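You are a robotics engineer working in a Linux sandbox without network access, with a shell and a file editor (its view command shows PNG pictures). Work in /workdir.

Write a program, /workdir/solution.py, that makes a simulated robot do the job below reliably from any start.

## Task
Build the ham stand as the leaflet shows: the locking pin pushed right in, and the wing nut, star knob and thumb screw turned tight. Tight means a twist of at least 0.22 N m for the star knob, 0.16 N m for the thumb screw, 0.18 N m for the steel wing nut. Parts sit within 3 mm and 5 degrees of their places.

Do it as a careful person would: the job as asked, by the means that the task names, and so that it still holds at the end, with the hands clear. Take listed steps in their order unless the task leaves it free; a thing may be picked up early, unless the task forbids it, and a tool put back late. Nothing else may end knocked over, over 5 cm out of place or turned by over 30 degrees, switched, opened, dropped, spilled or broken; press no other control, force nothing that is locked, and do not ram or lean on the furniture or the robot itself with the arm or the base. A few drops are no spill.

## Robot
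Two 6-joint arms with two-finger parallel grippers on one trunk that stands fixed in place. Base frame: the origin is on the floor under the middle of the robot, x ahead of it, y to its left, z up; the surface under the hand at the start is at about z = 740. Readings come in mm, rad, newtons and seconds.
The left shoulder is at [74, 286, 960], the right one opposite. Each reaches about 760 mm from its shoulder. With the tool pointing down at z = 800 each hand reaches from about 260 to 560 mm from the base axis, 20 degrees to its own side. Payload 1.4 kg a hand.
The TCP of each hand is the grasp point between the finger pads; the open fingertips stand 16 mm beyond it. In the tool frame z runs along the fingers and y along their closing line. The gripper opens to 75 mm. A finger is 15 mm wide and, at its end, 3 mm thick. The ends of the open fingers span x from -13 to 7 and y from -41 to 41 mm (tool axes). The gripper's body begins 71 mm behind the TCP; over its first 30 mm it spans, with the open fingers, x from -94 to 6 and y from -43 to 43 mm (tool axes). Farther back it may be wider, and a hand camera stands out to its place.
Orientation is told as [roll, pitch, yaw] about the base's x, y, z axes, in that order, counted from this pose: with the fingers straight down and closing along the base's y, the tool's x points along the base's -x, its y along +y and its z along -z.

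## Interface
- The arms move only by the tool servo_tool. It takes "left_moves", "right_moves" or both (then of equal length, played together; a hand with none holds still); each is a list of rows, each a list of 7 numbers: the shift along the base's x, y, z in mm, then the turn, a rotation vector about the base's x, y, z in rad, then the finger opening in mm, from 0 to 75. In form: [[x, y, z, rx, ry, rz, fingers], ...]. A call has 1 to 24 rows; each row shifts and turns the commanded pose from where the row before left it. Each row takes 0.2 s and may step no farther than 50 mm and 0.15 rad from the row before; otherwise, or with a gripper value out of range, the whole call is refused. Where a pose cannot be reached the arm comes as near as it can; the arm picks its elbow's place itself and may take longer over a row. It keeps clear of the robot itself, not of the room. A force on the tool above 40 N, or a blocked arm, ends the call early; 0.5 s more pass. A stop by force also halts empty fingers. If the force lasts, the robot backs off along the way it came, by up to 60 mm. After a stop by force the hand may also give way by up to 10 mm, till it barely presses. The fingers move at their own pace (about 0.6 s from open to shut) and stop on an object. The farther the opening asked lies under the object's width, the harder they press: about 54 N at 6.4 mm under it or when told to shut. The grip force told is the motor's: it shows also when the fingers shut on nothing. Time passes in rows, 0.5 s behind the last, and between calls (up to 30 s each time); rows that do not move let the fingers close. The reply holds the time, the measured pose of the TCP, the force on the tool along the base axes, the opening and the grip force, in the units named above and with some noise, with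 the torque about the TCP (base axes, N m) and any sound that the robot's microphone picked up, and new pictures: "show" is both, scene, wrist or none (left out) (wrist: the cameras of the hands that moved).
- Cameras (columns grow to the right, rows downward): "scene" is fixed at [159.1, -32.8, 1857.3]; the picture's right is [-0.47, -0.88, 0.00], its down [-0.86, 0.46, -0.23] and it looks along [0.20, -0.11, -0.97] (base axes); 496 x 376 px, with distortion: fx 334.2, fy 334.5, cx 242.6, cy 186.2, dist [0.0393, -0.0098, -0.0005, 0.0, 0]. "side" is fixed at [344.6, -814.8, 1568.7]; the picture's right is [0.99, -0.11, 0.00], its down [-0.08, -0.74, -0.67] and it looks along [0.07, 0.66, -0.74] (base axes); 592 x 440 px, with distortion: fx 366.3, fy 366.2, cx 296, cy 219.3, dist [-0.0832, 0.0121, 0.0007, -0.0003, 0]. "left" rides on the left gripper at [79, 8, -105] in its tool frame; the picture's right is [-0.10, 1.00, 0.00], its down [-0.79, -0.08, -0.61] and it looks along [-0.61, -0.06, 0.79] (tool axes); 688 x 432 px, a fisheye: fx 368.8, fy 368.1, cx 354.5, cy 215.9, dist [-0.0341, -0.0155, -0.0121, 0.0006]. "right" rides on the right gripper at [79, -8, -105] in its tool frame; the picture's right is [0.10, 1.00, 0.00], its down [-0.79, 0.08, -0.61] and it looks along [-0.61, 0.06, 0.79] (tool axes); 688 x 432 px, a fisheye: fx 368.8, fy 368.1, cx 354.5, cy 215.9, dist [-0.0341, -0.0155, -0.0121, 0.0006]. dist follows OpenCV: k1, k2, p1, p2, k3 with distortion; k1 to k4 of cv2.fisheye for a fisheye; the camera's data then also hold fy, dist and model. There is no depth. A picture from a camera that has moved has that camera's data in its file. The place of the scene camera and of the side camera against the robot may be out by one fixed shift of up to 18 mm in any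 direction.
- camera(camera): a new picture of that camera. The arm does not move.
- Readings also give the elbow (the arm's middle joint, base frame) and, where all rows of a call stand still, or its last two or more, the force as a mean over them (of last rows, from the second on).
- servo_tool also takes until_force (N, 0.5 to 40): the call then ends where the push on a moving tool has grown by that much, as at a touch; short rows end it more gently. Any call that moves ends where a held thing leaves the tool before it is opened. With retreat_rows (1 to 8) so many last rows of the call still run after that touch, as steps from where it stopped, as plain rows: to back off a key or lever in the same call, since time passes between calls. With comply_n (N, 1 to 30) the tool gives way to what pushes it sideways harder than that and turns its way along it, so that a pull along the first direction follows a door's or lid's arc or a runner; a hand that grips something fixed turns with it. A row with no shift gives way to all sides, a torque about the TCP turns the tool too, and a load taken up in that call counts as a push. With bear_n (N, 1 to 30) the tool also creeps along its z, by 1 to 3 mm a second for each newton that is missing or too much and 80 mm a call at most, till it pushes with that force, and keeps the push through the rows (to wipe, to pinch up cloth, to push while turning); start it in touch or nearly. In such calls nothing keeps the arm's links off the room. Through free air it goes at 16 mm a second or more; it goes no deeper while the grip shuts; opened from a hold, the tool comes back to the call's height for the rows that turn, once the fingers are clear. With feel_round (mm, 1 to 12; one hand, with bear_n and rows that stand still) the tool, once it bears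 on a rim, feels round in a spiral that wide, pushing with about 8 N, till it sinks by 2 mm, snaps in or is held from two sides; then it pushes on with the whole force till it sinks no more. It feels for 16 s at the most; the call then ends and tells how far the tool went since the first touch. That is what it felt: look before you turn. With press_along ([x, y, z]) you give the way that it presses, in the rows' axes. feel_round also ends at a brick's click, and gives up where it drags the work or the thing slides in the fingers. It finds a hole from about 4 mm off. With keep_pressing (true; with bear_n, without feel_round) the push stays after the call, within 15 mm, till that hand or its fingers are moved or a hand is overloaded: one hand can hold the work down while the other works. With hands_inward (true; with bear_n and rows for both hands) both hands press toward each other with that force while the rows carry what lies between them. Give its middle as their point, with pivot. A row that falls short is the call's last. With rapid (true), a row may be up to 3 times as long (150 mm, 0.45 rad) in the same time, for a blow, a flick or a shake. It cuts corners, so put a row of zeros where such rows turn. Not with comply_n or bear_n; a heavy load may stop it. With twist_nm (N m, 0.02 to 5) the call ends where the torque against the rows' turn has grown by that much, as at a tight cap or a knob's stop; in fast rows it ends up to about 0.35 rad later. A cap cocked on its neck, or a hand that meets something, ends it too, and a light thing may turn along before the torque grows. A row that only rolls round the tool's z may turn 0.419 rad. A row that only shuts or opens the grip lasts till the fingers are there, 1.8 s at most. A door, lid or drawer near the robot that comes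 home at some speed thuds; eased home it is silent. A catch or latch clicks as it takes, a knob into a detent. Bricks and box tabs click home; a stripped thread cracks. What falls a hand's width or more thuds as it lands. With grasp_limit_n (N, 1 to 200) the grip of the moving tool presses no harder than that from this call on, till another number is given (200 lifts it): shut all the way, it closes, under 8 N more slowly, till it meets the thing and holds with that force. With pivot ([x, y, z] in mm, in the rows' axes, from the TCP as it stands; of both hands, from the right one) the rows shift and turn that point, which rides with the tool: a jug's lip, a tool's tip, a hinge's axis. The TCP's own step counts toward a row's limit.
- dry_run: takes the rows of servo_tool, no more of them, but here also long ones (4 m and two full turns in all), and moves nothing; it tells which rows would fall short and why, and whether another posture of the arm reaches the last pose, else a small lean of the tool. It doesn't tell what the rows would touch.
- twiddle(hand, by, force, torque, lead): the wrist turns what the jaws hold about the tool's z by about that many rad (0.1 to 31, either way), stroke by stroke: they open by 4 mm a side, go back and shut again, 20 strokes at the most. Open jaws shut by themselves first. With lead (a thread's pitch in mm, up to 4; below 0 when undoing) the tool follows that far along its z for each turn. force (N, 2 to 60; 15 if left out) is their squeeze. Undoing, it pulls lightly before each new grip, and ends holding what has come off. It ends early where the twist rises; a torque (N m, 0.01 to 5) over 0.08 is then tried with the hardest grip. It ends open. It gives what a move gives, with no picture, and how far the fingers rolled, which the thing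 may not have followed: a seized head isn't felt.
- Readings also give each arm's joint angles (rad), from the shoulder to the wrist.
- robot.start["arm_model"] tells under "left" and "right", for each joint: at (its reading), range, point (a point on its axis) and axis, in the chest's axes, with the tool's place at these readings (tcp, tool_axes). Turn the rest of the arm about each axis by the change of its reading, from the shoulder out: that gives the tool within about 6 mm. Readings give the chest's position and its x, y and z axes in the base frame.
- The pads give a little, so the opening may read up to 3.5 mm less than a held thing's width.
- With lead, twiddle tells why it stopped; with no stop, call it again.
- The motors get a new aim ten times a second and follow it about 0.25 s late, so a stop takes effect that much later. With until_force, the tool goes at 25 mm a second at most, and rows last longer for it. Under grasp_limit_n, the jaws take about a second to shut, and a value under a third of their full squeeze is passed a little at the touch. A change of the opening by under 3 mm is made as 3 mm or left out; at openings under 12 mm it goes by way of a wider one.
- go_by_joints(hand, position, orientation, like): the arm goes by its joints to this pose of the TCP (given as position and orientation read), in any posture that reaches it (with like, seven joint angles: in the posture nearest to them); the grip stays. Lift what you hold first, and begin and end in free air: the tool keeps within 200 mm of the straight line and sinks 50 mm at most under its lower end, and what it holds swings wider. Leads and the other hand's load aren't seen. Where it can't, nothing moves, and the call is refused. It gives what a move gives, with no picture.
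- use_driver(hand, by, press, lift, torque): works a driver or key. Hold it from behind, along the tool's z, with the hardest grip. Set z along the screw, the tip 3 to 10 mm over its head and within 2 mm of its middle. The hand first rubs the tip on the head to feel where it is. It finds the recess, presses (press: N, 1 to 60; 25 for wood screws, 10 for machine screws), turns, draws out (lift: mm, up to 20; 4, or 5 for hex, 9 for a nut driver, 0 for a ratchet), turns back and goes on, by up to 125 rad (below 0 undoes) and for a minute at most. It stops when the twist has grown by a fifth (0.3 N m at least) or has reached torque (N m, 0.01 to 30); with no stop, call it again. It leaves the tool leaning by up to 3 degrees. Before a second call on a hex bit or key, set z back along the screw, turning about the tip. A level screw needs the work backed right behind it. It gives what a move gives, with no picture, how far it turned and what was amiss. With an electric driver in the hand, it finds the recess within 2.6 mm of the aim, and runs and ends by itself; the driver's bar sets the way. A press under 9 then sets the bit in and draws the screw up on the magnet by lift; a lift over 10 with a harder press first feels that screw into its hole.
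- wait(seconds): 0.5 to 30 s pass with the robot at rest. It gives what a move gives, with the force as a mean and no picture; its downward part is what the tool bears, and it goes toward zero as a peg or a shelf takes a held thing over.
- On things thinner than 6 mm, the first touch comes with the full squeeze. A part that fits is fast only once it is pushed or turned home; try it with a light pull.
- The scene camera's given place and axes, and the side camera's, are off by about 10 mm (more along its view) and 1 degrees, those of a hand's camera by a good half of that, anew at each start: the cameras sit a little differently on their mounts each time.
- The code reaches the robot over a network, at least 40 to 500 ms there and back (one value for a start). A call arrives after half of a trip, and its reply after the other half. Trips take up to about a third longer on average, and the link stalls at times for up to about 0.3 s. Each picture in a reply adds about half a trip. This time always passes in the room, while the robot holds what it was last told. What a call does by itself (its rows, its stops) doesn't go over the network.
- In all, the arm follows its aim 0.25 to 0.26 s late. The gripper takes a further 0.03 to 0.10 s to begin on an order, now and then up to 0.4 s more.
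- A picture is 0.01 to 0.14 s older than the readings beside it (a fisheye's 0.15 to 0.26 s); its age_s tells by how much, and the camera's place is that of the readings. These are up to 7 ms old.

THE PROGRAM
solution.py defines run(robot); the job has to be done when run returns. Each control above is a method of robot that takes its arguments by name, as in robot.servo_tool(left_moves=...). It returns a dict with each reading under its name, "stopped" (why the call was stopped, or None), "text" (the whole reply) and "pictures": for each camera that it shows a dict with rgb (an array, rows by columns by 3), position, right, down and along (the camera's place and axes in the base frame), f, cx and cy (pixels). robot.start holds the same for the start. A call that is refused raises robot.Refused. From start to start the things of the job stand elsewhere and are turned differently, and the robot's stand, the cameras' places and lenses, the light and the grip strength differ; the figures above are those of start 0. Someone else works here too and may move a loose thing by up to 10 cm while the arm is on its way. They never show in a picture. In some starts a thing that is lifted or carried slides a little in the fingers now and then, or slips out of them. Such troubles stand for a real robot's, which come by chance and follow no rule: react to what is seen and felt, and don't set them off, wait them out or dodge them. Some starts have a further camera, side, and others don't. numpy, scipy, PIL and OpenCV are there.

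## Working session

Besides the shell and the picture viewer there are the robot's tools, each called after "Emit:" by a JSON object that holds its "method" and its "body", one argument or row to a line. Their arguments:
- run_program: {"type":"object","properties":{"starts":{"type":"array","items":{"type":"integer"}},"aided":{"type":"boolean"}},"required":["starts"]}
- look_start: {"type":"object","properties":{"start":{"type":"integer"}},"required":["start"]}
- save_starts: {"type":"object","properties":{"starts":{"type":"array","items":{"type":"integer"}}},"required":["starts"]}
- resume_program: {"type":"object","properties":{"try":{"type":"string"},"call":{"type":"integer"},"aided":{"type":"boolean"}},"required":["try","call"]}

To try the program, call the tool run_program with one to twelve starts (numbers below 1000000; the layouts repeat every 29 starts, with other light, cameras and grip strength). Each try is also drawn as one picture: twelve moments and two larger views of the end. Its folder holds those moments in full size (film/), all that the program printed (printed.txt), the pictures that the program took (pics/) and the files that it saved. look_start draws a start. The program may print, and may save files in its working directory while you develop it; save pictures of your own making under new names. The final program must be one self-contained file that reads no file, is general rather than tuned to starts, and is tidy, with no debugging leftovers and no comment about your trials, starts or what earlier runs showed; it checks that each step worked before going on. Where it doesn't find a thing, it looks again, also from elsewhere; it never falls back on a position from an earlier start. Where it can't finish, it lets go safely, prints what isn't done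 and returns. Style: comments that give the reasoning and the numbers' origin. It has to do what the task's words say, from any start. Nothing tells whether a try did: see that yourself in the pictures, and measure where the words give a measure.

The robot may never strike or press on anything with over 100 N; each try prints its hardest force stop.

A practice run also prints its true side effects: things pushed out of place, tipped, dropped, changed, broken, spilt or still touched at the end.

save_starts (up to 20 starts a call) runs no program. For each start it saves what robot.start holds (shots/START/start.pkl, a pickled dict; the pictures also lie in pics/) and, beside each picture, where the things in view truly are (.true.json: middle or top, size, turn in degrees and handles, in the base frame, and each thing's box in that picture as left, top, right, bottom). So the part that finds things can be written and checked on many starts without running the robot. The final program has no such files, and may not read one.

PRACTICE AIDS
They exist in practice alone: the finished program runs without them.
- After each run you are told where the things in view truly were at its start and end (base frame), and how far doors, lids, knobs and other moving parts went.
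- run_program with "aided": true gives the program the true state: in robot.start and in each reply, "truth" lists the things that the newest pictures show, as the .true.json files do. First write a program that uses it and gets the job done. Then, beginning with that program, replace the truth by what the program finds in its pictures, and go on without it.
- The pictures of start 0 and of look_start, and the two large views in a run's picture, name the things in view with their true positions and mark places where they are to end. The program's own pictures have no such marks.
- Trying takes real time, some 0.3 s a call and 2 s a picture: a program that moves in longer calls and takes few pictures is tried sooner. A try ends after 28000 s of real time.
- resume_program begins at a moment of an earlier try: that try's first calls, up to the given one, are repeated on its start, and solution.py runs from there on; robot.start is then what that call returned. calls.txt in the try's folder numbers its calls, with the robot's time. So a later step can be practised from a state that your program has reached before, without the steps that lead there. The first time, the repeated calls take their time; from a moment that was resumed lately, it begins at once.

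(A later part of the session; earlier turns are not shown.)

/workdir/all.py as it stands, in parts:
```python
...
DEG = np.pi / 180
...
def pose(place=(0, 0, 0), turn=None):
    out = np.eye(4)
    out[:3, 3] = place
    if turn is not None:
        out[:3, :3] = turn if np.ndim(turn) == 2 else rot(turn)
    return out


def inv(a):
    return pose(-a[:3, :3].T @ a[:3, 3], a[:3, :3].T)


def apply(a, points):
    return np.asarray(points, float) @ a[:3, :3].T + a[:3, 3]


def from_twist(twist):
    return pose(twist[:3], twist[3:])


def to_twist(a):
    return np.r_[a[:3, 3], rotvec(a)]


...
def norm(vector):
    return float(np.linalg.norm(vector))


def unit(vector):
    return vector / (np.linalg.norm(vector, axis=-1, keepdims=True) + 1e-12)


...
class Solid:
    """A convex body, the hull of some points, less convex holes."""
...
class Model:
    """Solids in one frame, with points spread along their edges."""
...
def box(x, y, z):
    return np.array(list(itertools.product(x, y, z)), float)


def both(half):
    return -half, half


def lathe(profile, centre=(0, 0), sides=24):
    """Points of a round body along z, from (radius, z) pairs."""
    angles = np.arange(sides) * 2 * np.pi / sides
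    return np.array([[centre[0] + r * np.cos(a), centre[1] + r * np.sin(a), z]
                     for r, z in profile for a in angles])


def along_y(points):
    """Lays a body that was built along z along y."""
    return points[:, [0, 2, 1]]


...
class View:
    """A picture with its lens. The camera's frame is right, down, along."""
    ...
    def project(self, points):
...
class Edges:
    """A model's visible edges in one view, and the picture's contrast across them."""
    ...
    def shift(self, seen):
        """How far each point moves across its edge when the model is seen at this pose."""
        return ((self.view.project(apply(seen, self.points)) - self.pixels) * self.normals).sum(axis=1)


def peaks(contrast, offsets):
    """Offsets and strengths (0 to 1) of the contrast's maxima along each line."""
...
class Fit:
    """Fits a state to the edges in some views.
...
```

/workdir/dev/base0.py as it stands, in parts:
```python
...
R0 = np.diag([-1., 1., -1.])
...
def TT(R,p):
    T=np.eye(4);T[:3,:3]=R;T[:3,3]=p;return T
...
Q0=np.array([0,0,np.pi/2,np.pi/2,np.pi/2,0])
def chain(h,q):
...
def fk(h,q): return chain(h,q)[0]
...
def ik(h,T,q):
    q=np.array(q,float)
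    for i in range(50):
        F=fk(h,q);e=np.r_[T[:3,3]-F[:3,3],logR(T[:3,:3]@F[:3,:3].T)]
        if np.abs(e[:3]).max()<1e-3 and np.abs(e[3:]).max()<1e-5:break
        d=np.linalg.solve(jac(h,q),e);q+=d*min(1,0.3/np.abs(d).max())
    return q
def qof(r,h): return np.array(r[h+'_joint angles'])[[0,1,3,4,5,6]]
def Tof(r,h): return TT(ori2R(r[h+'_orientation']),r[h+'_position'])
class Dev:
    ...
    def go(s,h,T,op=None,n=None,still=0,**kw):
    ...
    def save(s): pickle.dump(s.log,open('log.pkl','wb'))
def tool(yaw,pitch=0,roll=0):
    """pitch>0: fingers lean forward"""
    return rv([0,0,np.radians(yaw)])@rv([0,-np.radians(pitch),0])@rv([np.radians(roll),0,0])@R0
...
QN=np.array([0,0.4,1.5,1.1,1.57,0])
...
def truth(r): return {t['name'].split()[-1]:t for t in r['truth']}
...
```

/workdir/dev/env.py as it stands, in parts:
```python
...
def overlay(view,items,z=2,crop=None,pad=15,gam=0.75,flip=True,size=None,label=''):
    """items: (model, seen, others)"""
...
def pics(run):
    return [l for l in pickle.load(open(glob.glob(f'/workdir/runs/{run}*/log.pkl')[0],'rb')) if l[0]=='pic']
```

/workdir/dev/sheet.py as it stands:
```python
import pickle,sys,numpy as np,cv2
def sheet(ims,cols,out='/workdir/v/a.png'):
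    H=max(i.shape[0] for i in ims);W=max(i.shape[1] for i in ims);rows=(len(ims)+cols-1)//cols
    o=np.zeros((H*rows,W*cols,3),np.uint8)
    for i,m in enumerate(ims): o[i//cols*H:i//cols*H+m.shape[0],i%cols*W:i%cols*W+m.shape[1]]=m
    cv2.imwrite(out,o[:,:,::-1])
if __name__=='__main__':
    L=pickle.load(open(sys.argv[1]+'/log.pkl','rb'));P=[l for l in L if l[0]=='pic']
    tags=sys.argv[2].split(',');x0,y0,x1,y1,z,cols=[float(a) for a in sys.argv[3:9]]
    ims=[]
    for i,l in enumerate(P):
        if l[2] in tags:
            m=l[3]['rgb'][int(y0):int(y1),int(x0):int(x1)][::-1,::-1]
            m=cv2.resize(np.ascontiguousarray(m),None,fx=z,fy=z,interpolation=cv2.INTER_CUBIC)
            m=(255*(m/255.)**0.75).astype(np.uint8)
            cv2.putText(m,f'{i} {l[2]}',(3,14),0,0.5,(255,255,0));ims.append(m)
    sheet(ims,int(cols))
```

View /workdir/v/a.png

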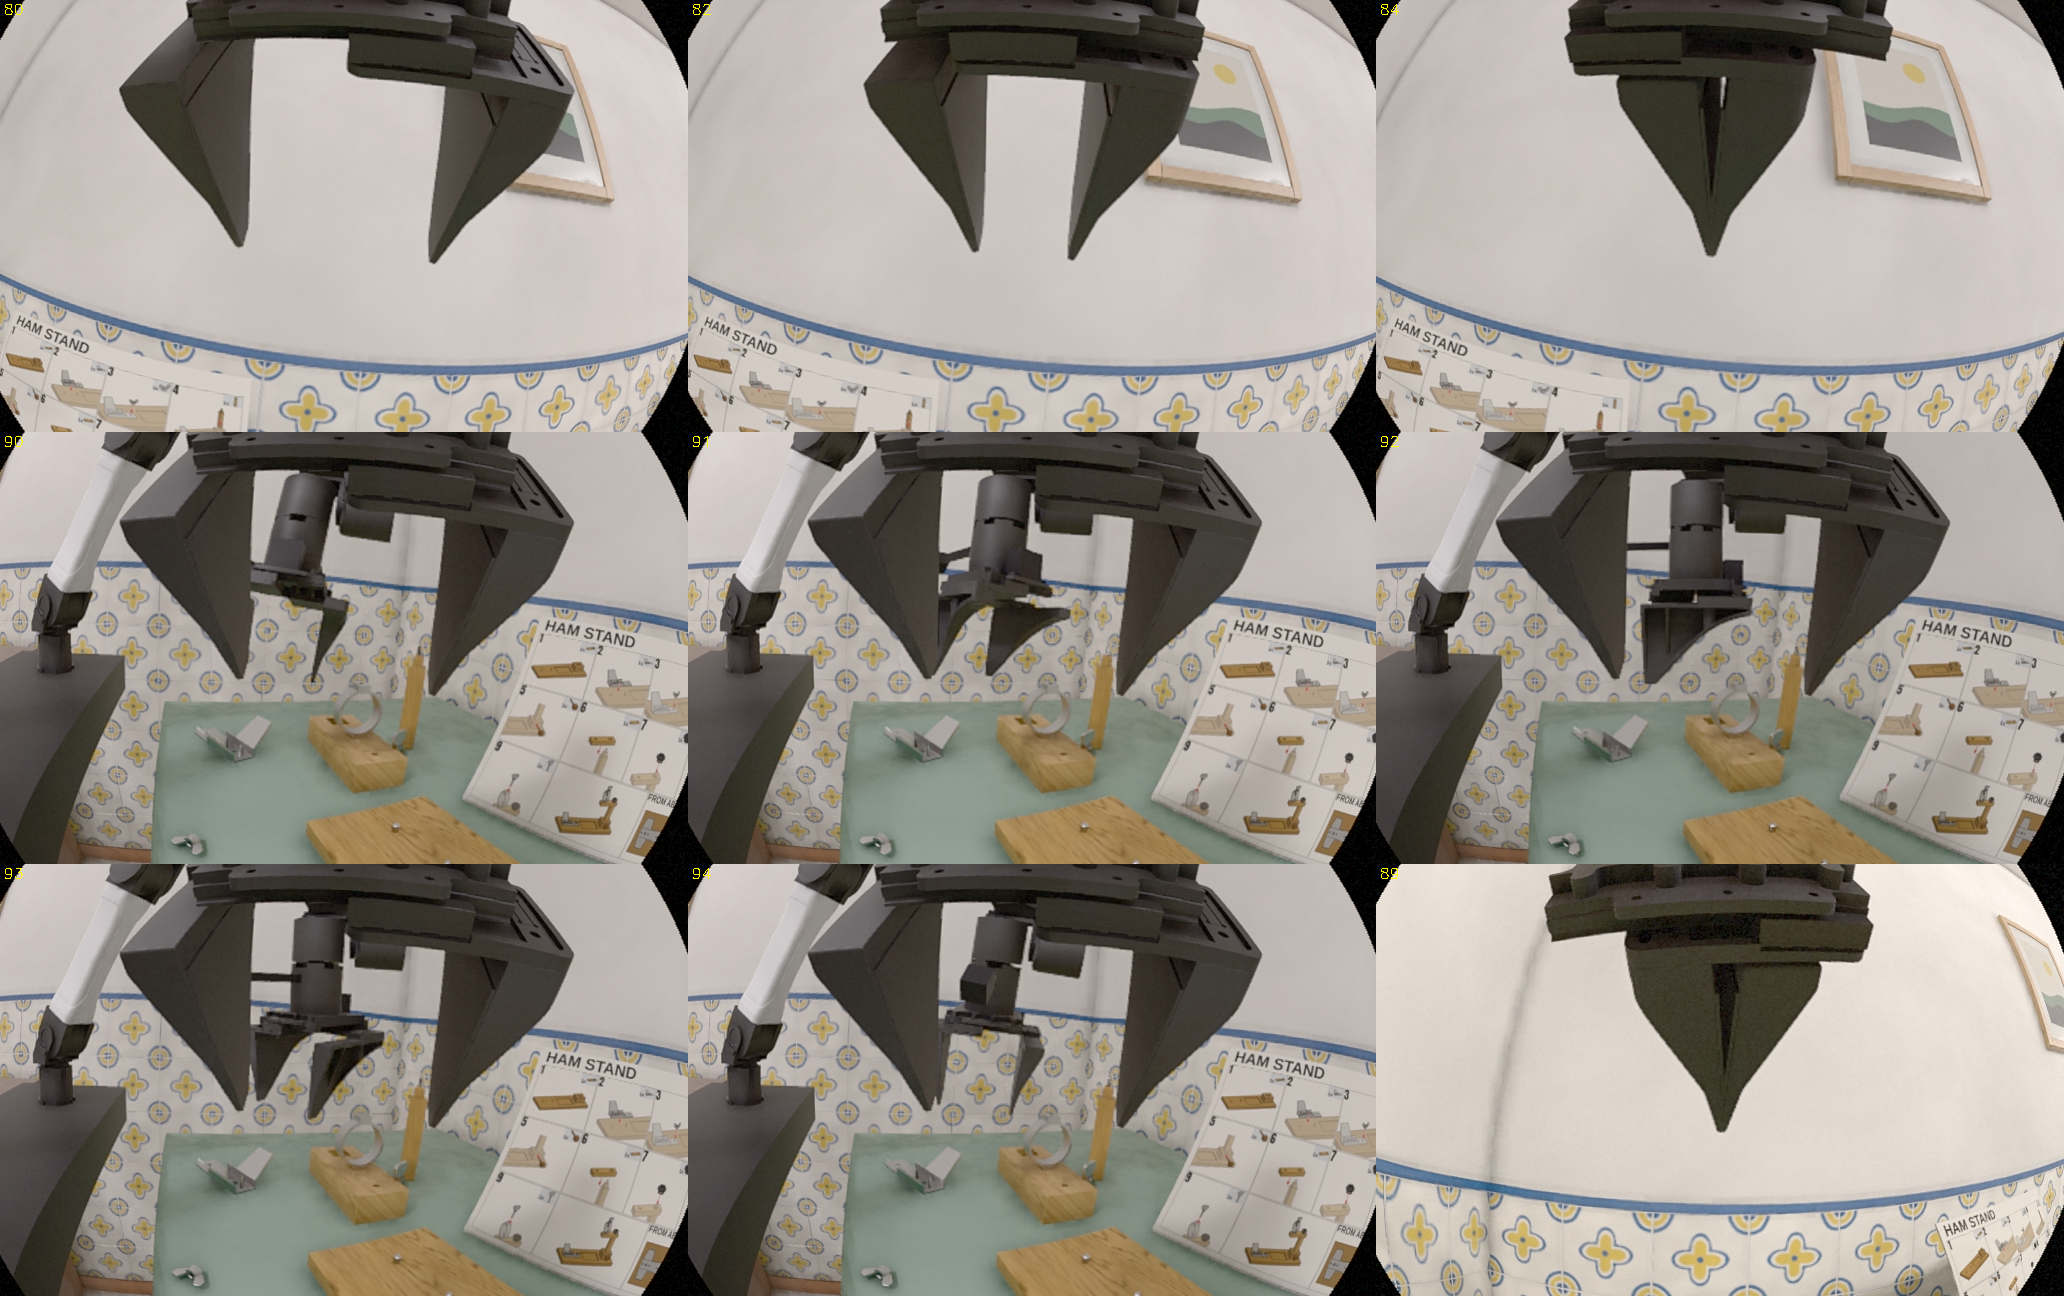

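```bash
cd /workdir/dev; cat > pfit.py <<'EOF'
from env import *
import env
def bodies(solids): return [(b,b is s) for s in solids if s.drawn for b in (s,*s.holes)]
def topo(solids,step):
    T=[]
    for k,(body,own) in enumerate(bodies(solids)):
        for i,j,n1,n2 in body.edges:
            if n1@n2<np.cos(28*DEG) or own:
                c=max(1,round(norm(body.points[j]-body.points[i])/step))
                T+=[(k,i,j,s) for s in (np.arange(c)+.5)/c]
    return T
def tpts(solids,T):
    B=[b.points for b,_ in bodies(solids)]
    return np.array([B[k][i]*(1-s)+B[k][j]*s for k,i,j,s in T])
class DarkMask:
    "occluder from a static mask; used with identity pose"
    def __init__(s,view,grow=4):
        m=(view.rgb.max(2)<115).astype(np.uint8);m[290:,:]=m[290:,:];m[:165]=0
        m=cv2.morphologyEx(m,cv2.MORPH_OPEN,np.ones((3,3)))
        n,l,st,_=cv2.connectedComponentsWithStats(m);m=(l==l[425,350]).astype(np.uint8)
        s.m=cv2.dilate(m,np.ones((2*grow+1,)*2));s.v=view
    def hides(s,eye,pts,grow):
        p=s.v.project(pts).round().astype(int);return s.m[p[:,1].clip(0,431),p[:,0].clip(0,687)]>0
_P=pics('008');MASK={'right':[(DarkMask(View(_P[80][3])),np.eye(4),0)],'left':[(DarkMask(View(_P[85][3])),np.eye(4),0)]}
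def pfit(fn,p,free,obs,step=2,iters=6,sp=3.,widths=(3,2,1.5,1,.7,.6),sig=(3,3,3,.03,.03,.03),common=None):
    """obs: list of [view,S,others]; per view free pose (about the object) unless common sigma given"""
    p=dict(p);n=len(free)
    for it in range(iters):
        so=fn(p);M=Model(so,step);T=topo(so,step);assert len(T)==len(M.points)
        D=[(tpts(fn({**p,k:p[k]+.01}),T)-M.points)/.01 for k in free]
        w=widths[min(it,len(widths)-1)];Js=[];pk=[];W=[]
        N=n+(6*len(obs) if common is None else 6)
        for a,(v,S,o) in enumerate(obs):
            e=Edges(v,M,S,o,int(3*w+2))
            J=np.zeros((len(e.index),N))
            for k in range(n): J[:,k]=((v.project(apply(S,e.points+.01*D[k][e.index]))-e.pixels)*e.normals).sum(1)/.01*sp
            for k in range(6):
                d=np.zeros(6);d[k]=(common or sig)[k]*.01;J[:,n+(6*a if common is None else 0)+k]=e.shift(S@from_twist(d))/.01
            Js.append(J);pk.append(peaks(e.contrast,e.offsets));W.append(e.weight)
        J=np.vstack(Js);pl=np.vstack([a for a,b in pk]);st=np.vstack([b for a,b in pk]);W=np.concatenate(W);x=np.zeros(N)
        for _ in range(8):
            miss=pl-(J@x)[:,None];ch=st*np.exp(-.5*(miss/w)**2);tot=ch.sum(1);miss=(ch*miss).sum(1)/(tot+1e-9)
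            tr=W*tot**2/(tot+.1)/np.maximum(tot,.5);H=J.T@(J*tr[:,None])+np.eye(N);x+=np.linalg.solve(H,J.T@(tr*miss)-x)
        for k in range(n):p[free[k]]+=x[k]*sp
        for a,o in enumerate(obs): o[1]=o[1]@from_twist((x[n+6*a:n+6*a+6]*sig) if common is None else x[n:]*common)
    sd=np.sqrt(np.diag(np.linalg.inv(H)))[:n]*sp
    print('support',round((W@ch.max(1))/W.sum(),3),'rms',round(np.sqrt(tr@miss**2/tr.sum()),3),', '.join(f'{k}={p[k]:.2f}({s:.2f})' for k,s in zip(free,sd)))
    return p
EOF
cat > pm.py <<'EOF'
from pfit import *
def board(p):
    T=p['T'];bx=p['bx'];b=p['b'];m=p['m'];H=p['H']
    rec=Solid(box((p['r0'],p['r1']),both(p['rw']),(T-p['rd'],T)))
    cross=[Solid(along_y(lathe([(p['hr'],s*m),(p['hr'],s*p['by'])],(bx,p['hz']),16))) for s in(-1,1)]
    mort=Solid(box((bx-m,bx+m),both(m),(p['mz'],H)))
    return [Solid(box(both(200),both(p['W']),(p['F'],T)),[rec]),Solid(box((bx-b,bx+b),both(p['by']),(T,H)),[mort]+cross),
      Solid(lathe([(p['pr'],T),(p['pr'],T+p['ph']-1),(p['pr']-1,T+p['ph'])],(p['px'],0),16)),
      Solid(lathe([(p['sr'],T),(p['sr'],T+p['sh']-1.5),(p['sr']-1.5,T+p['sh'])],(p['sx'],0),16))]
PB=dict(T=24,H=64,W=80,F=3,mz=24,bx=150,b=35,by=35,m=15.5,r0=-25,r1=100,rw=45,rd=6,hr=5,hz=44,pr=4,ph=8,px=-152,sr=4,sh=18,sx=-70)
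EOF
cat > t2.py <<'EOF'
from pm import *
P=pics('007');M=Model(board(PB),4)
B=pose([494,-150,740],Z*-87*DEG)
obs=[]
L=[P[i] for i in [0,1,2,3,4,5,6,7,15,16]]+pics('008')[:80:4]
for l in L:
    v=View(l[3]);S=inv(v.told)@B;o=MASK[l[1]]
    f=Fit(lambda x:[(v,M,from_twist(x)@S,o)],[6,6,6,.04,.04,.04])
    print(round(f.support,2),end=' ')
    if f.support>0.4: obs.append([v,from_twist(f.state)@S,o])
p=pfit(board,PB,[k for k in PB if k!='T'],obs,4,iters=8)
M=Model(board(p),3)
sheet([overlay(v,[(M,S,o)],size=(660,430)) for v,S,o in [obs[i] for i in (0,1,3,6,7,12)]],3)
EOF
time python3 t2.py
```

```text
0.53 0.58 0.54 0.5 0.52 0.53 0.51 0.6 0.53 0.57 0.55 0.55 0.55 0.59 0.54 0.6 0.52 0.59 0.56 0.58 0.55 0.65 0.58 0.62 0.49 0.6 0.52 0.56 0.64 0.62 support 0.727 rms 0.329 H=64.21(0.06), W=80.04(0.05), F=5.87(0.07), mz=25.26(0.26), bx=150.39(0.07), b=34.77(0.05), by=34.78(0.05), m=15.18(0.04), r0=-25.12(0.10), r1=95.77(0.08), rw=46.21(0.04), rd=-0.06(0.05), hr=4.14(0.12), hz=45.73(0.18), pr=2.79(0.12), ph=6.25(0.25), px=-149.76(0.18), sr=3.11(0.07), sh=17.84(0.18), sx=-67.85(0.12)
real	0m21.314s
user	0m22.313s
sys	0m9.233s
```

View /workdir/v/a.png

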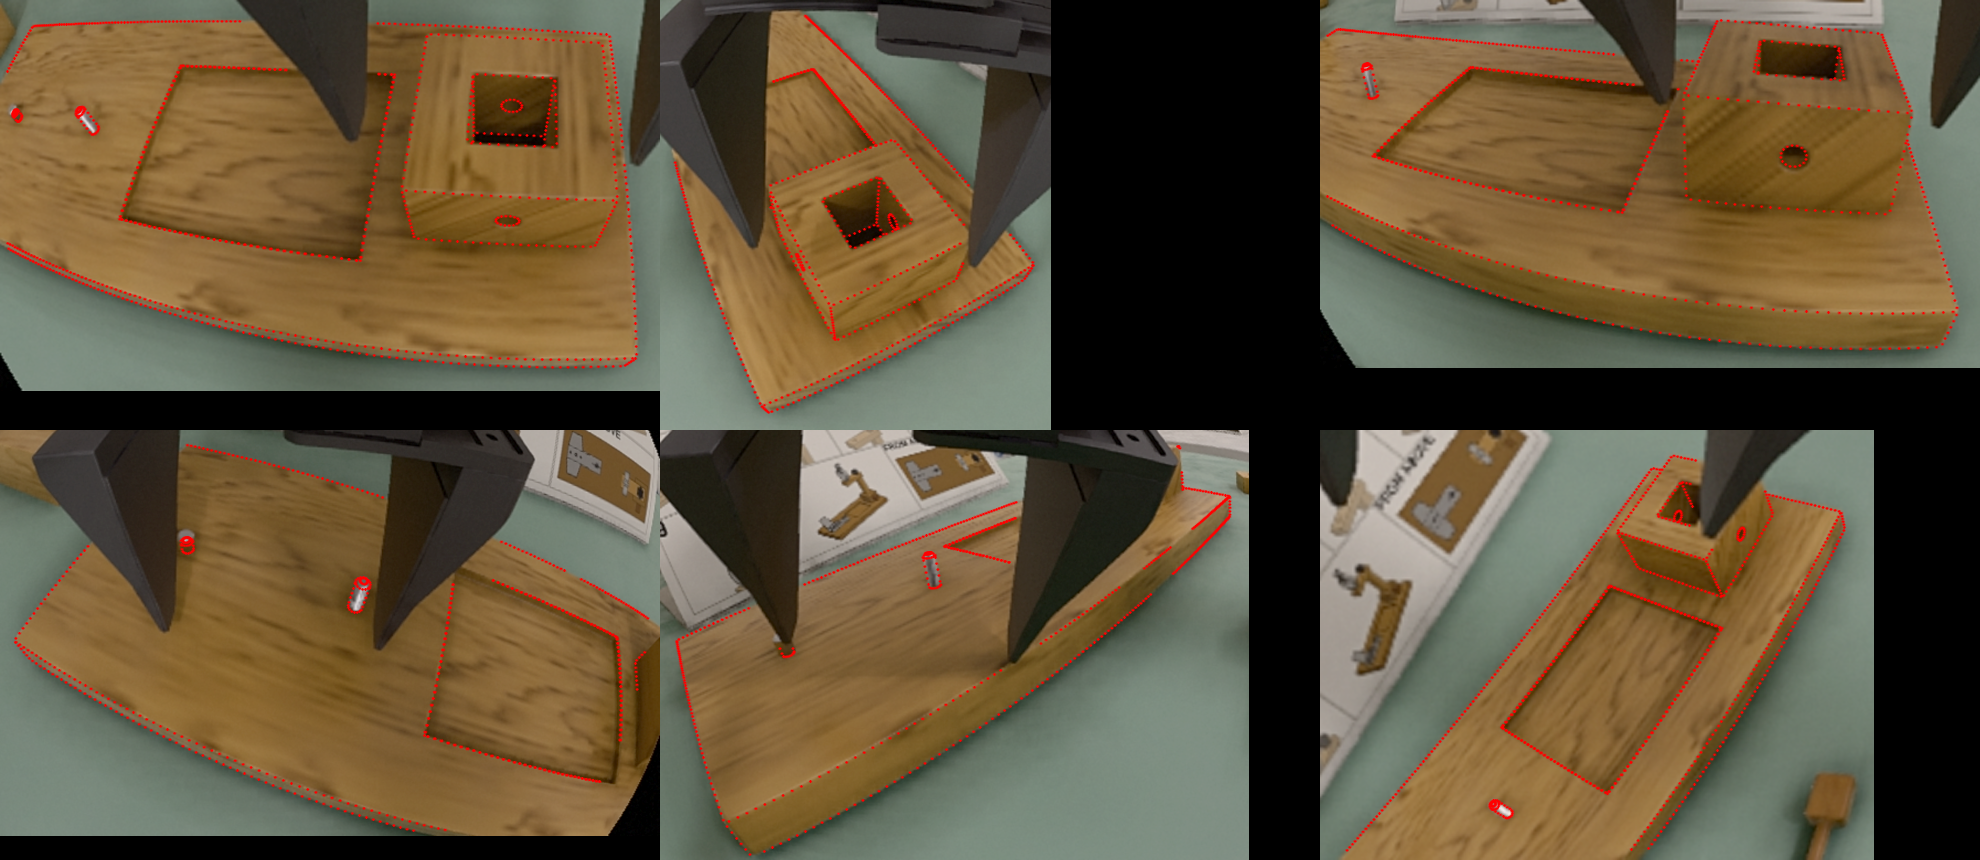

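```bash
cd /workdir/dev; cat >> pm.py <<'EOF'
PB.update(F=6,mz=24,m=15.3,r0=-25,r1=95.3,rw=46.1,rd=0.2,hr=4.3,hz=46,pr=4,ph=9,px=-150,sr=3.2,sx=-68,b=34.8,by=34.8,W=79.9)
EOF
cat > t3.py <<'EOF'
from pm import *
import base0
M=Model(board(PB),4)
run=sys.argv[1]
L=pickle.load(open(glob.glob(f'/workdir/runs/{run}*/log.pkl')[0],'rb'))
t=base0.truth(L[0][3])['board'];B=pose([*t['centre'][:2],740],Z*t['yaw']*DEG)
out=[]
for i,l in enumerate(L):
    if l[0]!='pic' or l[2]!='cal':continue
    h=l[1];v=View(l[3]);S=inv(v.told)@B;o=MASK[h]
    f=Fit(lambda x:[(v,M,from_twist(x)@S,o)],[8,8,8,.05,.05,.05])
    S=from_twist(f.state)@S
    f=Fit(lambda x:[(v,M,from_twist(x)@S,o)],[8,8,8,.05,.05,.05],rough=False)
    S=from_twist(f.state)@S
    r=l[4];q=base0.qof(r,h);qc=base0.ik(h,L[i-1][2],q)
    prev=[a for a in L[:i-1] if a[0]=='go' and a[1]==h][-1]
    out.append(dict(h=h,S=S,cov=f.covariance,sup=f.support,told=v.told,q=q,qc=qc,qprev=base0.qof(prev[3],h),r=r,B=B))
pickle.dump(out,open(f'cal{run}.pkl','wb'))
print(np.round([o['sup'] for o in out],2))
print(np.median([np.sqrt(np.diag(o['cov'])) for o in out],axis=0))
EOF
python3 t3.py 008
cat > t4.py <<'EOF'
from env import *
import base0
from scipy.optimize import least_squares
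O=pickle.load(open(f'cal{sys.argv[1]}.pkl','rb'))
def mount(h):
    s=1 if h=='left' else -1
    al=unit(np.array([-.6094,-.0599*s,.7906]));ri=np.array([-.0978*s,.9952,0]);ri=unit(ri-al*(ri@al))
    return pose([79,7.85*s,-104.85],np.column_stack([ri,np.cross(al,ri),al]))
def grav(h,q):
    T,P,A=base0.chain(h,q)
    C=[(P[1]+P[2])/2,(P[2]+P[3])/2,(P[3]+P[4])/2,P[5],T[:3,3]+T[:3,:3]@[-40,0,-90]];m=[1.5,1.0,.4,.4,.7]
    return np.array([sum(mm*9.81*np.cross(c-P[j],-Z)@A[j]/1000 for k,(c,mm) in enumerate(zip(C,m)) if k+1>=j) for j in range(6)])
for h in('left','right'):
    D=[o for o in O if o['h']==h and o['sup']>0.55]
    Mt=[to_twist(inv(mount(h))@inv(base0.fk(h,o['q']))@o['told']) for o in D]
    print(h,len(D),'told mount',np.mean(Mt,0),np.std(Mt,0))
    Mo=mount(h)@from_twist(np.mean(Mt,0))
    for o in D:
        o['qq']=base0.ik(h,o['told']@inv(Mo),o['q']);o['g']=grav(h,o['q']);o['dir']=np.sign(o['q']-o['qprev'])
        o['W']=np.linalg.inv(np.linalg.cholesky(o['cov']+np.diag([.1,.1,.1,.0003,.0003,.0003])**2))
    print('lag',np.mean([abs(o['qc']-o['qq']) for o in D],0)*1000,np.std([(o['qc']-o['qq'])*o['dir'] for o in D],0)*1000)
    def res(x,use,raw=False):
        R=[];x=x*use
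        for o in D:
            q=o['qq']+x[12:18]+x[18:24]*o['g']+x[24:30]*o['dir']+x[30:36]*np.tanh(o['g']/.05)+x[36:42]*(o['qq']-base0.QN)+x[42:48]*np.sin(o['qq'])+x[48:54]*np.cos(o['qq'])
            C=base0.fk(h,q)@Mo@from_twist(x[6:12])
            e=to_twist(inv(C)@o['B']@from_twist(x[:6])@inv(o['S']))
            R.append(e if raw else o['W']@e)
        return np.array(R) if raw else np.r_[np.ravel(R),x/np.r_[[5]*3,[.02]*3,[8]*3,[.02]*3,[.05]*42]]
    for name,bl in(('off',[]),('g',[3]),('g+dir',[3,4]),('g+dir+sg',[3,4,5]),('g+dir+sg+scale',[3,4,5,6]),('g+dir+sg+sc',[3,4,5,7,8])):
        use=np.zeros(54);use[:18]=1
        for b in bl: use[6*b:6*b+6]=1
        s=least_squares(res,np.zeros(54),args=(use,),x_scale=np.r_[[5]*3,[.02]*3,[8]*3,[.02]*3,[.05]*42],loss='soft_l1',f_scale=3,max_nfev=12)
        e=res(s.x,use,True)
        print(name,'cost',round(s.cost),'rms',e.std(0)*[1,1,1,1000,1000,1000])
        if len(bl)>=3: 
            x=(s.x*use).reshape(-1,6)*1000;x[:2,:3]/=1000;print(x[np.abs(x).sum(1)>0].round(1))
EOF
python3 t4.py 008
```

```text
[0.77 0.68 0.68 0.82 0.75 0.83 0.71 0.86 0.78 0.68 0.7  0.68 0.79 0.75 0.7  0.68 0.69 0.75 0.77 0.71 0.73 0.74 0.77 0.72 0.69 0.72 0.81 0.75 0.71 0.71 0.76 0.7  0.66 0.72 0.76 0.72 0.73 0.79 0.77
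 0.72 0.75 0.75 0.76 0.66 0.73 0.73 0.75 0.76 0.73 0.54 0.73 0.75 0.76 0.73 0.78 0.76 0.74 0.54 0.74 0.75 0.71 0.74 0.58 0.68 0.75 0.79 0.76 0.77 0.73 0.75 0.72 0.77 0.72 0.77 0.49 0.77 0.76 0.77
 0.73 0.48]
[1.252 1.136 0.574 0.003 0.003 0.002]
left 36 told mount [ 0.117  0.256 -0.037  0.001 -0.001  0.001] [0.703 0.562 0.414 0.002 0.002 0.002]
lag [ 5.466 18.842 18.508 14.077 17.582 10.893] [3.818 5.771 9.647 8.695 7.25  5.031]
off cost 2239 rms [2.279 1.821 1.639 5.246 8.559 9.222]
g cost 2319 rms [3.367 3.095 1.829 7.099 9.83  7.579]
g+dir cost 4538 rms [ 6.113  5.707  2.962 14.019 17.77  12.761]
g+dir+sg cost 2419 rms [2.881 3.066 1.677 8.069 9.1   8.605]
[[  0.8  -1.8  -0.5   8.4  -0.7  14.5]
 [  3.8   2.7  -0.5  -2.2  10.3  -2.7]
 [-28.4   8.5  -1.3  33.1 -27.   34.9]
 [ -0.   -0.8   0.6  21.5   2.4  -0.5]
 [ -4.2  -0.9  -0.1  -0.9  -5.8  -7.4]
 [  0.    8.5  -1.3  14.2   2.7 -10.6]]
g+dir+sg+scale cost 2539 rms [ 3.538  3.377  1.744  9.12  11.007 10.204]
[[  0.7  -1.4  -0.4   7.2   0.2  11.3]
 [  3.7   2.7  -0.6  -4.   10.9  -1.4]
 [-26.2   6.5  -2.1  23.7 -28.   31.2]
 [ -0.    0.2   0.6  23.1   1.1  -0.5]
 [ -4.8  -2.7  -0.1   0.6  -8.3  -7.8]
 [  0.    6.5  -2.1  21.    5.2  -9. ]
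 [ -4.9  -6.2  -4.4  -3.4   3.6   0.5]]
g+dir+sg+sc cost 3787 rms [ 4.406  3.82   2.465 11.62  12.813 10.949]
[[  0.3  -1.   -0.2   5.   -0.4   6.6]
 [  4.6   3.2   0.6  -4.4  11.5  -0.4]
 [-16.    5.1  -4.2  13.3 -20.1  24.6]
 [ -0.    0.4   2.5  24.7  -0.6  -0.1]
 [ -5.   -4.6  -1.7   2.6  -7.7  -4.8]
 [ -0.    5.1  -4.2  17.5  -3.5  -1.7]
 [ -7.8  -4.   -6.9   5.5  -9.3   1.7]
 [-15.5   8.8   3.8   8.2  -4.6  10.9]]
right 40 told mount [-0.099 -0.427  0.391  0.    -0.002  0.002] [0.419 0.4   0.346 0.002 0.002 0.002]
lag [ 6.482 16.166 17.318 13.378 14.749 14.475] [2.19  6.115 8.87  5.243 5.549 4.101]
off cost 2341 rms [1.551 1.559 1.307 5.679 6.392 8.55 ]
g cost 2187 rms [1.287 1.622 1.081 5.476 5.429 8.806]
g+dir cost 1082 rms [1.285 1.575 0.918 5.243 3.238 3.036]
g+dir+sg cost 906 rms [1.368 1.597 0.847 5.233 3.676 2.469]
[[  2.5  -7.2  -9.4 -14.8   2.3   3.9]
 [  1.9   0.1  -4.7  -7.8  -0.4  -4.4]
 [  4.1   4.5  13.8  -5.2  22.2 -11.3]
 [  0.    0.7  -2.2   6.1   0.   -0.9]
 [ -3.   -0.9  -0.3  -2.   -5.1  -7.6]
 [  0.    4.5  13.8   5.2   2.5   5.1]]
g+dir+sg+scale cost 849 rms [1.472 1.7   0.814 5.279 3.52  2.803]
[[  2.4  -6.6  -4.5 -14.4   3.5   3.9]
 [  1.8  -0.2  -4.2  -7.8  -0.1  -4.1]
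 [  3.4 -10.3   9.6  16.1  21.5 -11.7]
 [  0.    3.9  -3.8  -0.3   5.    2.2]
 [ -3.2  -1.2  -0.2  -2.   -5.3  -7.3]
 [ -0.  -10.3   9.6   4.9   2.3   5.4]
 [  1.1 -25.   -1.5 -12.9   2.5  -0.5]]
g+dir+sg+sc cost 823 rms [1.467 1.684 0.777 5.346 3.544 2.782]
[[  2.4  -6.7  -5.3 -14.6   3.6   2.9]
 [  1.7  -0.1  -4.3  -7.9  -0.   -3.8]
 [  6.4  -3.8   9.7  11.4  27.2 -10.9]
 [ -0.    2.3  -2.   -0.3  -1.4   4.3]
 [ -3.2  -1.2  -0.2  -2.   -5.1  -6.9]
 [  0.   -3.8   9.7   4.4   1.5   2.8]
 [ -0.3 -11.9  -6.9  -4.4  -6.2  -1.5]
 [ -2.9   5.8   2.3  12.1   4.   -0.4]]
```

```bash
cd /workdir/dev; cat > t4.py <<'EOF'
from env import *
import base0
def mount(h):
    s=1 if h=='left' else -1
    al=unit(np.array([-.6094,-.0599*s,.7906]));ri=np.array([-.0978*s,.9952,0]);ri=unit(ri-al*(ri@al))
    return pose([79,7.85*s,-104.85],np.column_stack([ri,np.cross(al,ri),al]))
def grav(h,q):
    T,P,A=base0.chain(h,q)
    C=[(P[1]+P[2])/2,(P[2]+P[3])/2,(P[3]+P[4])/2,P[5],T[:3,3]+T[:3,:3]@[-40,0,-90]];m=[1.5,1.0,.4,.4,.7]
    return np.array([sum(mm*9.81*np.cross(c-P[j],-Z)@A[j]/1000 for k,(c,mm) in enumerate(zip(C,m)) if k+1>=j) for j in range(6)])
def load(run,h):
    O=pickle.load(open(f'cal{run}.pkl','rb'))
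    D=[o for o in O if o['h']==h and o['sup']>0.6]
    Mt=[to_twist(inv(mount(h))@inv(base0.Tof(o['r'],h))@o['told']) for o in D]
    print(h,len(D),'told mount',np.mean(Mt,0),np.std(Mt,0))
    Mo=mount(h)@from_twist(np.mean(Mt,0))
    for o in D:
        o['qq']=base0.ik(h,o['told']@inv(Mo),o['q']);o['g']=grav(h,o['q']);o['dir']=np.sign(o['q']-o['qprev'])
        o['W']=np.linalg.inv(np.linalg.cholesky(o['cov']+np.diag([.1,.1,.1,.0003,.0003,.0003])**2))
    return D,Mo
def solve(h,D,Mo,feat,names=None):
    n=feat(D[0]).shape[1];x=np.zeros(12+n);sg=np.r_[.5,.5,.3,.001,.001,.005,[8]*3,[.02]*3,[.05]*n]
    for o in D:o['F']=feat(o)
    def res(o,y):
        C=base0.fk(h,o['qq']+y[12:])@Mo@from_twist(y[6:12])
        return to_twist(inv(C)@o['B']@from_twist(y[:6])@inv(o['S']))
    for it in range(6):
        H=np.diag(sg**-2);g=-x/sg**2;E=[];c=0
        for o in D:
            y=np.r_[x[:12],o['F']@x[12:]];e=res(o,y);E.append(e)
            J=np.column_stack([(res(o,y+1e-4*a)-e)/1e-4 for a in np.eye(18)]);J=o['W']@np.hstack([J[:,:12],J[:,12:]@o['F']]);e=o['W']@e
            w=1/np.sqrt(1+e@e/30);H+=w*J.T@J;g-=w*J.T@e;c+=np.sqrt(e@e);o['e']=E[-1];o['chi']=np.sqrt(e@e)
        x+=np.linalg.solve(H,g)
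    E=np.array(E);print(' chi',round(c/len(D),2),'mad',np.median(abs(E),0)*1.48*[1,1,1,1000,1000,1000])
    return x,np.sqrt(np.diag(np.linalg.inv(H)))
if __name__=='__main__':
  for h in('left','right'):
    D,Mo=load(sys.argv[1],h)
    I=np.eye(6);dg=np.diag
    for name,feat in(('off',lambda o:I),('g',lambda o:np.hstack([I,dg(o['g'])])),('g dir',lambda o:np.hstack([I,dg(o['g']),dg(o['dir'])])),
       ('g dir*free sg',lambda o:np.hstack([I,dg(o['g']),dg(o['dir']*np.exp(-(o['g']/.1)**2)),dg(np.tanh(o['g']/.1))])),
       ('g dir sg',lambda o:np.hstack([I,dg(o['g']),dg(o['dir']),dg(np.tanh(o['g']/.1))])),
       ('g dir sg q',lambda o:np.hstack([I,dg(o['g']),dg(o['dir']),dg(np.tanh(o['g']/.1)),dg(o['qq']-base0.QN)])),
       ):
        print(name,end='');x,sd=solve(h,D,Mo,feat)
        if 'sg' in name:
            y=x.reshape(-1,6)*1000;y[:2,:3]/=1000;print(y.round(1))
EOF
python3 t4.py 008
```

```text
left 35 told mount [ 0.055  0.253 -0.072  0.    -0.001  0.001] [0.663 0.495 0.422 0.001 0.002 0.002]
off chi 16.78 mad [ 2.381  2.953  2.034  7.555  8.327 11.972]
g chi 14.89 mad [2.444 1.661 1.522 4.986 8.008 8.154]
g dir chi 11.04 mad [2.354 1.738 1.218 5.281 5.863 3.606]
g dir*free sg chi 12.67 mad [1.983 1.314 1.262 4.442 5.107 4.129]
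[[ -3.9  -4.1  -0.3  -5.5  -7.   35.7]
 [  2.4   3.5  -3.6  -5.   13.   -2.2]
 [-36.3   4.8   0.   47.8 -36.   49.2]
 [  0.    0.3   0.9  15.2  13.6  -1.9]
 [ -1.6   0.    0.    9.9  -5.3  -8.5]
 [  0.    4.8   0.   11.    2.2 -17. ]]
g dir sg chi 10.61 mad [2.455 1.815 1.158 5.482 5.828 3.718]
[[ -4.   -4.2  -0.1  -5.9  -5.9  34.8]
 [  2.6   3.7  -4.   -4.9  13.1  -2.1]
 [-36.    5.5   8.4  54.3 -35.3  48.6]
 [  0.    0.5  -3.1  17.4   1.9  -2. ]
 [ -3.2  -2.   -0.6  -2.2  -5.1  -9.5]
 [  0.    5.5   8.4   7.6   3.7 -27.7]]
g dir sg q chi 10.58 mad [2.439 1.731 1.112 5.956 6.373 3.22 ]
[[ -3.7  -3.9   0.   -6.1  -5.5  33.6]
 [  2.6   3.7  -4.3  -4.8  13.1  -1.9]
 [-34.6   4.    7.4  55.6 -35.5  47.3]
 [  0.    1.3  -3.7  17.7  36.4  -2.6]
 [ -3.1  -2.1  -0.7  -2.2  -4.8  -9.6]
 [  0.    4.    7.4   8.2   3.6 -32.4]
 [ -2.5  -7.    0.6   0.6  18.3  -0.5]]
right 40 told mount [-0.099 -0.401  0.39   0.    -0.002  0.002] [0.458 0.386 0.298 0.002 0.002 0.002]
off chi 16.68 mad [ 2.13   1.885  1.097  4.867  6.03  11.211]
g chi 15.7 mad [1.638 1.547 1.251 5.022 3.739 9.58 ]
g dir chi 9.44 mad [0.968 1.121 1.008 3.424 4.105 3.666]
g dir*free sg chi 10.92 mad [1.224 1.662 0.778 3.119 4.905 4.287]
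[[  1.9  -6.2  -1.5   1.    3.1   6.4]
 [  2.3   0.8  -6.5  -9.9  -1.3  -5.6]
 [  5.1  -6.1  22.3  -7.3  21.8 -12. ]
 [  0.    0.8  -3.5   4.4 -11.7   0.5]
 [ -1.1   0.    0.   -5.8  -5.9  -7.9]
 [  0.   -6.1  22.3   4.7   4.1   7. ]]
g dir sg chi 8.52 mad [1.13  1.003 0.867 4.142 4.444 3.704]
[[  1.6  -5.   -1.2  -0.7   4.    5.3]
 [  2.2   0.8  -6.2  -9.6  -1.   -5. ]
 [  5.6  -2.6  13.7   0.2  22.5 -10.7]
 [  0.    0.8  -2.5   2.6 -18.7  -0.7]
 [ -3.1  -0.8  -0.3  -2.3  -5.3  -7.8]
 [  0.   -2.6  13.7   4.7   3.8   8.7]]
g dir sg q chi 8.01 mad [1.234 1.417 0.911 4.753 3.981 3.221]
[[  1.2  -3.8  -0.2  -5.1   3.7   6.1]
 [  2.1  -0.2  -4.6  -9.   -1.   -5.1]
 [  5.8  -7.9   2.7  21.2  21.9 -11.4]
 [  0.    2.9  -2.7  -5.3 -10.7   0.8]
 [ -3.1  -1.1  -0.1  -1.9  -5.4  -7.6]
 [  0.   -7.9   2.7   4.6   3.6   7.5]
 [ -1.3 -21.5  -3.  -17.4   0.6  -0.5]]
```

```bash
cd /workdir/dev; cat > t5.py <<'EOF'
from t4 import *
# general: small twist before each joint (in nominal base-aligned frame at Q0), features on any of them
def fkx(h,q,E):
    s=1 if h=='left' else -1
    P=np.array([[60,300*s,919.1],[80,300*s,960],[80,300*s,1224],[325,300*s,1284],[364.5,300*s,1210],[325,300*s,1174.7]],float)
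    A=np.array([[0,0,-s],[0,1,0],[0,1,0],[0,1,0],[s,0,0],[0,0,s]],float)
    T=np.eye(4)
    for j in range(6): T=T@pose(P[j])@from_twist(E[j])@pose(turn=A[j]*(q[j]-base0.Q0[j]))@pose(-P[j])
    return T@pose([281,300*s,1043.7],base0.R0)
def solve2(h,D,Mo,feat,sgE):
    n=feat(D[0]).shape[1];x=np.zeros(48+n);sg=np.r_[.5,.5,.3,.001,.001,.005,[8]*3,[.02]*3,np.ravel(sgE)+1e-7,[.05]*n]
    for o in D:o['F']=feat(o)
    def res(o,y):
        C=fkx(h,o['qq']+y[48:],y[12:48].reshape(6,6))@Mo@from_twist(y[6:12])
        return to_twist(inv(C)@o['B']@from_twist(y[:6])@inv(o['S']))
    for it in range(5):
        H=np.diag(sg**-2);g=-x/sg**2;E=[];c=0
        for o in D:
            y=np.r_[x[:48],o['F']@x[48:]];e=res(o,y);E.append(e)
            if it<2: o['J']=np.column_stack([(res(o,y+1e-4*a)-e)/1e-4 for a in np.eye(54)])
            J=o['J'];J=o['W']@np.hstack([J[:,:48],J[:,48:]@o['F']]);e=o['W']@e
            w=1/np.sqrt(1+e@e/30);H+=w*J.T@J;g-=w*J.T@e;c+=np.sqrt(e@e);o['e']=E[-1];o['chi']=np.sqrt(e@e)
        x+=np.linalg.solve(H,g)
    E=np.array(E);print(' chi',round(c/len(D),2),'mad',np.median(abs(E),0)*1.48*[1,1,1,1000,1000,1000])
    return x
if __name__=='__main__':
  for h in('left','right'):
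    D,Mo=load(sys.argv[1],h)
    I=np.eye(6);dg=np.diag
    feat=lambda o:np.hstack([I,dg(o['g']),dg(o['dir']),dg(np.tanh(o['g']/.1)*[0,0,0,1,1,1])])
    for name in('none','base','rot','len','all'):
        S=np.zeros((6,6))
        if name in('base','all'):S[0]=[5,5,5,.02,.02,.02]
        if name in('rot','all'):S[:,3:]=.02
        if name in('len','all'):S[:,:3]=3
        print(name,end='');x=solve2(h,D,Mo,feat,S)
        if name in('all',):
            y=x.reshape(-1,6)*1000;y[:8,:3]/=1000;print(y.round(1))
            print(np.round([o['chi'] for o in D],0))
EOF
python3 t5.py 008
```

```text
left 35 told mount [ 0.055  0.253 -0.072  0.    -0.001  0.001] [0.663 0.495 0.422 0.001 0.002 0.002]
none chi 10.64 mad [2.448 1.882 1.191 5.328 5.765 3.656]
base chi 9.87 mad [1.589 1.366 1.2   3.304 2.604 5.084]
rot chi 9.47 mad [1.664 1.257 1.172 3.667 3.13  4.186]
len chi 9.99 mad [1.692 1.29  0.907 5.088 4.165 4.273]
all chi 8.79 mad [1.484 1.218 0.954 3.078 3.445 4.521]
[[ -0.   -0.4   0.    0.1   0.1  18.2]
 [  3.    4.7  -4.7  -4.   12.1  -2. ]
 [ 15.2  -0.7  -2.8  -2.4 -21.1   1.3]
 [  4.4   0.8  -3.   -1.1  -0.5   0.7]
 [ -0.6   0.8  -1.5  -1.4   6.2  -0.2]
 [ -2.4   0.8  -0.5   4.5   7.8   1.4]
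 [ -0.6   0.8  -0.4  -4.4   5.2   9.2]
 [ -0.6  -1.5   0.9  -2.1  -3.7   6.7]
 [ -8.5  -3.3  39.   48.7 -27.5  41.6]
 [  0.    1.4  -5.3  16.5   4.8   1. ]
 [ -3.1  -2.   -0.7  -2.7  -5.   -8.5]
 [  0.    0.    0.    9.    6.3  -0.1]]
[13.  9.  3. 11.  3. 13. 14.  4.  9. 12.  7. 10. 11. 13.  8.  6.  7. 11.  4. 21.  4.  5.  5.  7. 21.  8.  8.  9. 17.  3.  6.  8.  7.  7.  3.]
right 40 told mount [-0.099 -0.401  0.39   0.    -0.002  0.002] [0.458 0.386 0.298 0.002 0.002 0.002]
none chi 8.52 mad [1.106 1.003 0.867 4.184 4.442 3.678]
base chi 8.08 mad [1.074 1.278 0.853 4.082 3.775 2.975]
rot chi 7.62 mad [1.281 1.147 0.858 3.934 4.11  2.221]
len chi 7.92 mad [1.07  1.265 0.93  4.17  4.11  3.729]
all chi 7.3 mad [1.475 1.251 0.934 3.938 4.118 2.869]
[[  0.1  -0.1  -0.    0.    0.1   2.1]
 [  2.1  -0.9  -3.4  -8.   -1.   -4.4]
 [  2.7   2.7   0.4   0.1 -18.7   0.2]
 [  0.3   0.1   0.4  -2.    3.1   0.2]
 [  0.2   0.1  -0.2   4.4   0.9   0.6]
 [  2.    0.1   0.3  -0.9  -0.8  -2.3]
 [ -1.1   0.1   4.7  -2.8   4.    4.3]
 [ -1.1   0.3   0.3  -3.2   1.2   1.3]
 [  1.6  19.5   5.7  -4.9  16.9  -8.1]
 [  0.    0.4   0.3  -1.4   6.3   0.1]
 [ -3.   -1.1  -0.3  -2.1  -4.8  -7.7]
 [  0.    0.    0.    4.9   1.8  11.8]]
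[15.  7. 10.  7.  8.  8.  4.  7.  6.  4.  7. 12.  4. 13.  8. 18.  8.  6.  5.  5. 12.  5.  4.  5.  5.  4.  6.  7.  8.  3.  6.  6.  5.  3.  5.  7. 11. 13.  8.  6.]
```

```bash
cd /workdir; cat dev/base0.py > solution.py; cat >> solution.py <<'EOF'
def run(robot):
    D=Dev(robot);h='right'
    D.go('left',TT(R0,[250,420,990]))
    T=TT(tool(20,0),[440,-230,880]);D.go(h,T)
    def shot(tag):
        r=robot.servo_tool(right_moves=[[0]*6+[75]],show='wrist');D.r=r
        if not r['pictures']: p=robot.camera(camera=h)['pictures'][h]
        else:p=r['pictures'][h]
        D.log.append(('go',h,D.cmd[h].copy(),{k:v for k,v in r.items() if k!='pictures'}))
        D.log.append(('pic',h,'cal',p,{k:v for k,v in r.items() if k!='pictures'}))
    for i in range(6): shot('still')
    q0=ik(h,T,QN)
    for j in (0,1,3,4,5):
        st=[0.008,0.015,0.015,0.02,0.02,0.02][j]
        for k in (1,2,3,4,3,2,1,0,-1,-2,-1,0):
            q=q0.copy();q[j]+=k*st;D.go(h,fk(h,q));shot('s')
    D.save()
EOF
```

```text
(no output)
```

Emit:
{"method": "run_program", "body": {
  "starts": [0],
  "aided": true
}}

```text
start 0: the program ran to its end; ended at 103 s after 128 calls; force stops 0; side effects: none; picture: runs/009_start0/film.png
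truly, at the start (base frame, mm): stand board middle [494.0, -150.0, 772.0], turned -87.0 degrees; spiked rest middle [343.0, 300.0, 765.0], turned 115.0 degrees; upright middle [658.0, 245.0, 832.0], turned 55.0 degrees; locking pin middle [327.0, -160.0, 751.0], turned 20.0 degrees; wooden arm middle [400.0, -533.0, 750.0], turned 31.0 degrees; hoof ring middle [535.0, 210.0, 818.0], turned -90.0 degrees; steel wing nut middle [277.0, 39.0, 747.0], turned -40.0 degrees; star knob middle [300.0, -295.0, 751.0], turned -97.0 degrees; thumb screw middle [579.0, 156.0, 779.0], turned 29.0 degrees; pine holder middle [535.0, 215.0, 762.0], turned -90.0 degrees
truly, at the end (base frame, mm): stand board middle [494.0, -150.0, 772.0], turned -87.0 degrees; spiked rest middle [343.0, 300.0, 765.0], turned 115.0 degrees; upright middle [658.0, 245.0, 832.0], turned 55.0 degrees; locking pin middle [327.0, -160.0, 751.0], turned 20.0 degrees; wooden arm middle [400.0, -533.0, 750.0], turned 31.0 degrees; hoof ring middle [535.0, 210.0, 818.0], turned -90.0 degrees; steel wing nut middle [277.0, 39.0, 747.0], turned -40.0 degrees; star knob middle [300.0, -295.0, 751.0], turned -97.0 degrees; thumb screw middle [579.0, 156.0, 779.0], turned 29.0 degrees; leaflet middle [775.0, -130.0, 873.0], turned -76.0 degrees; pine holder middle [535.0, 215.0, 762.0], turned -90.0 degrees
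```

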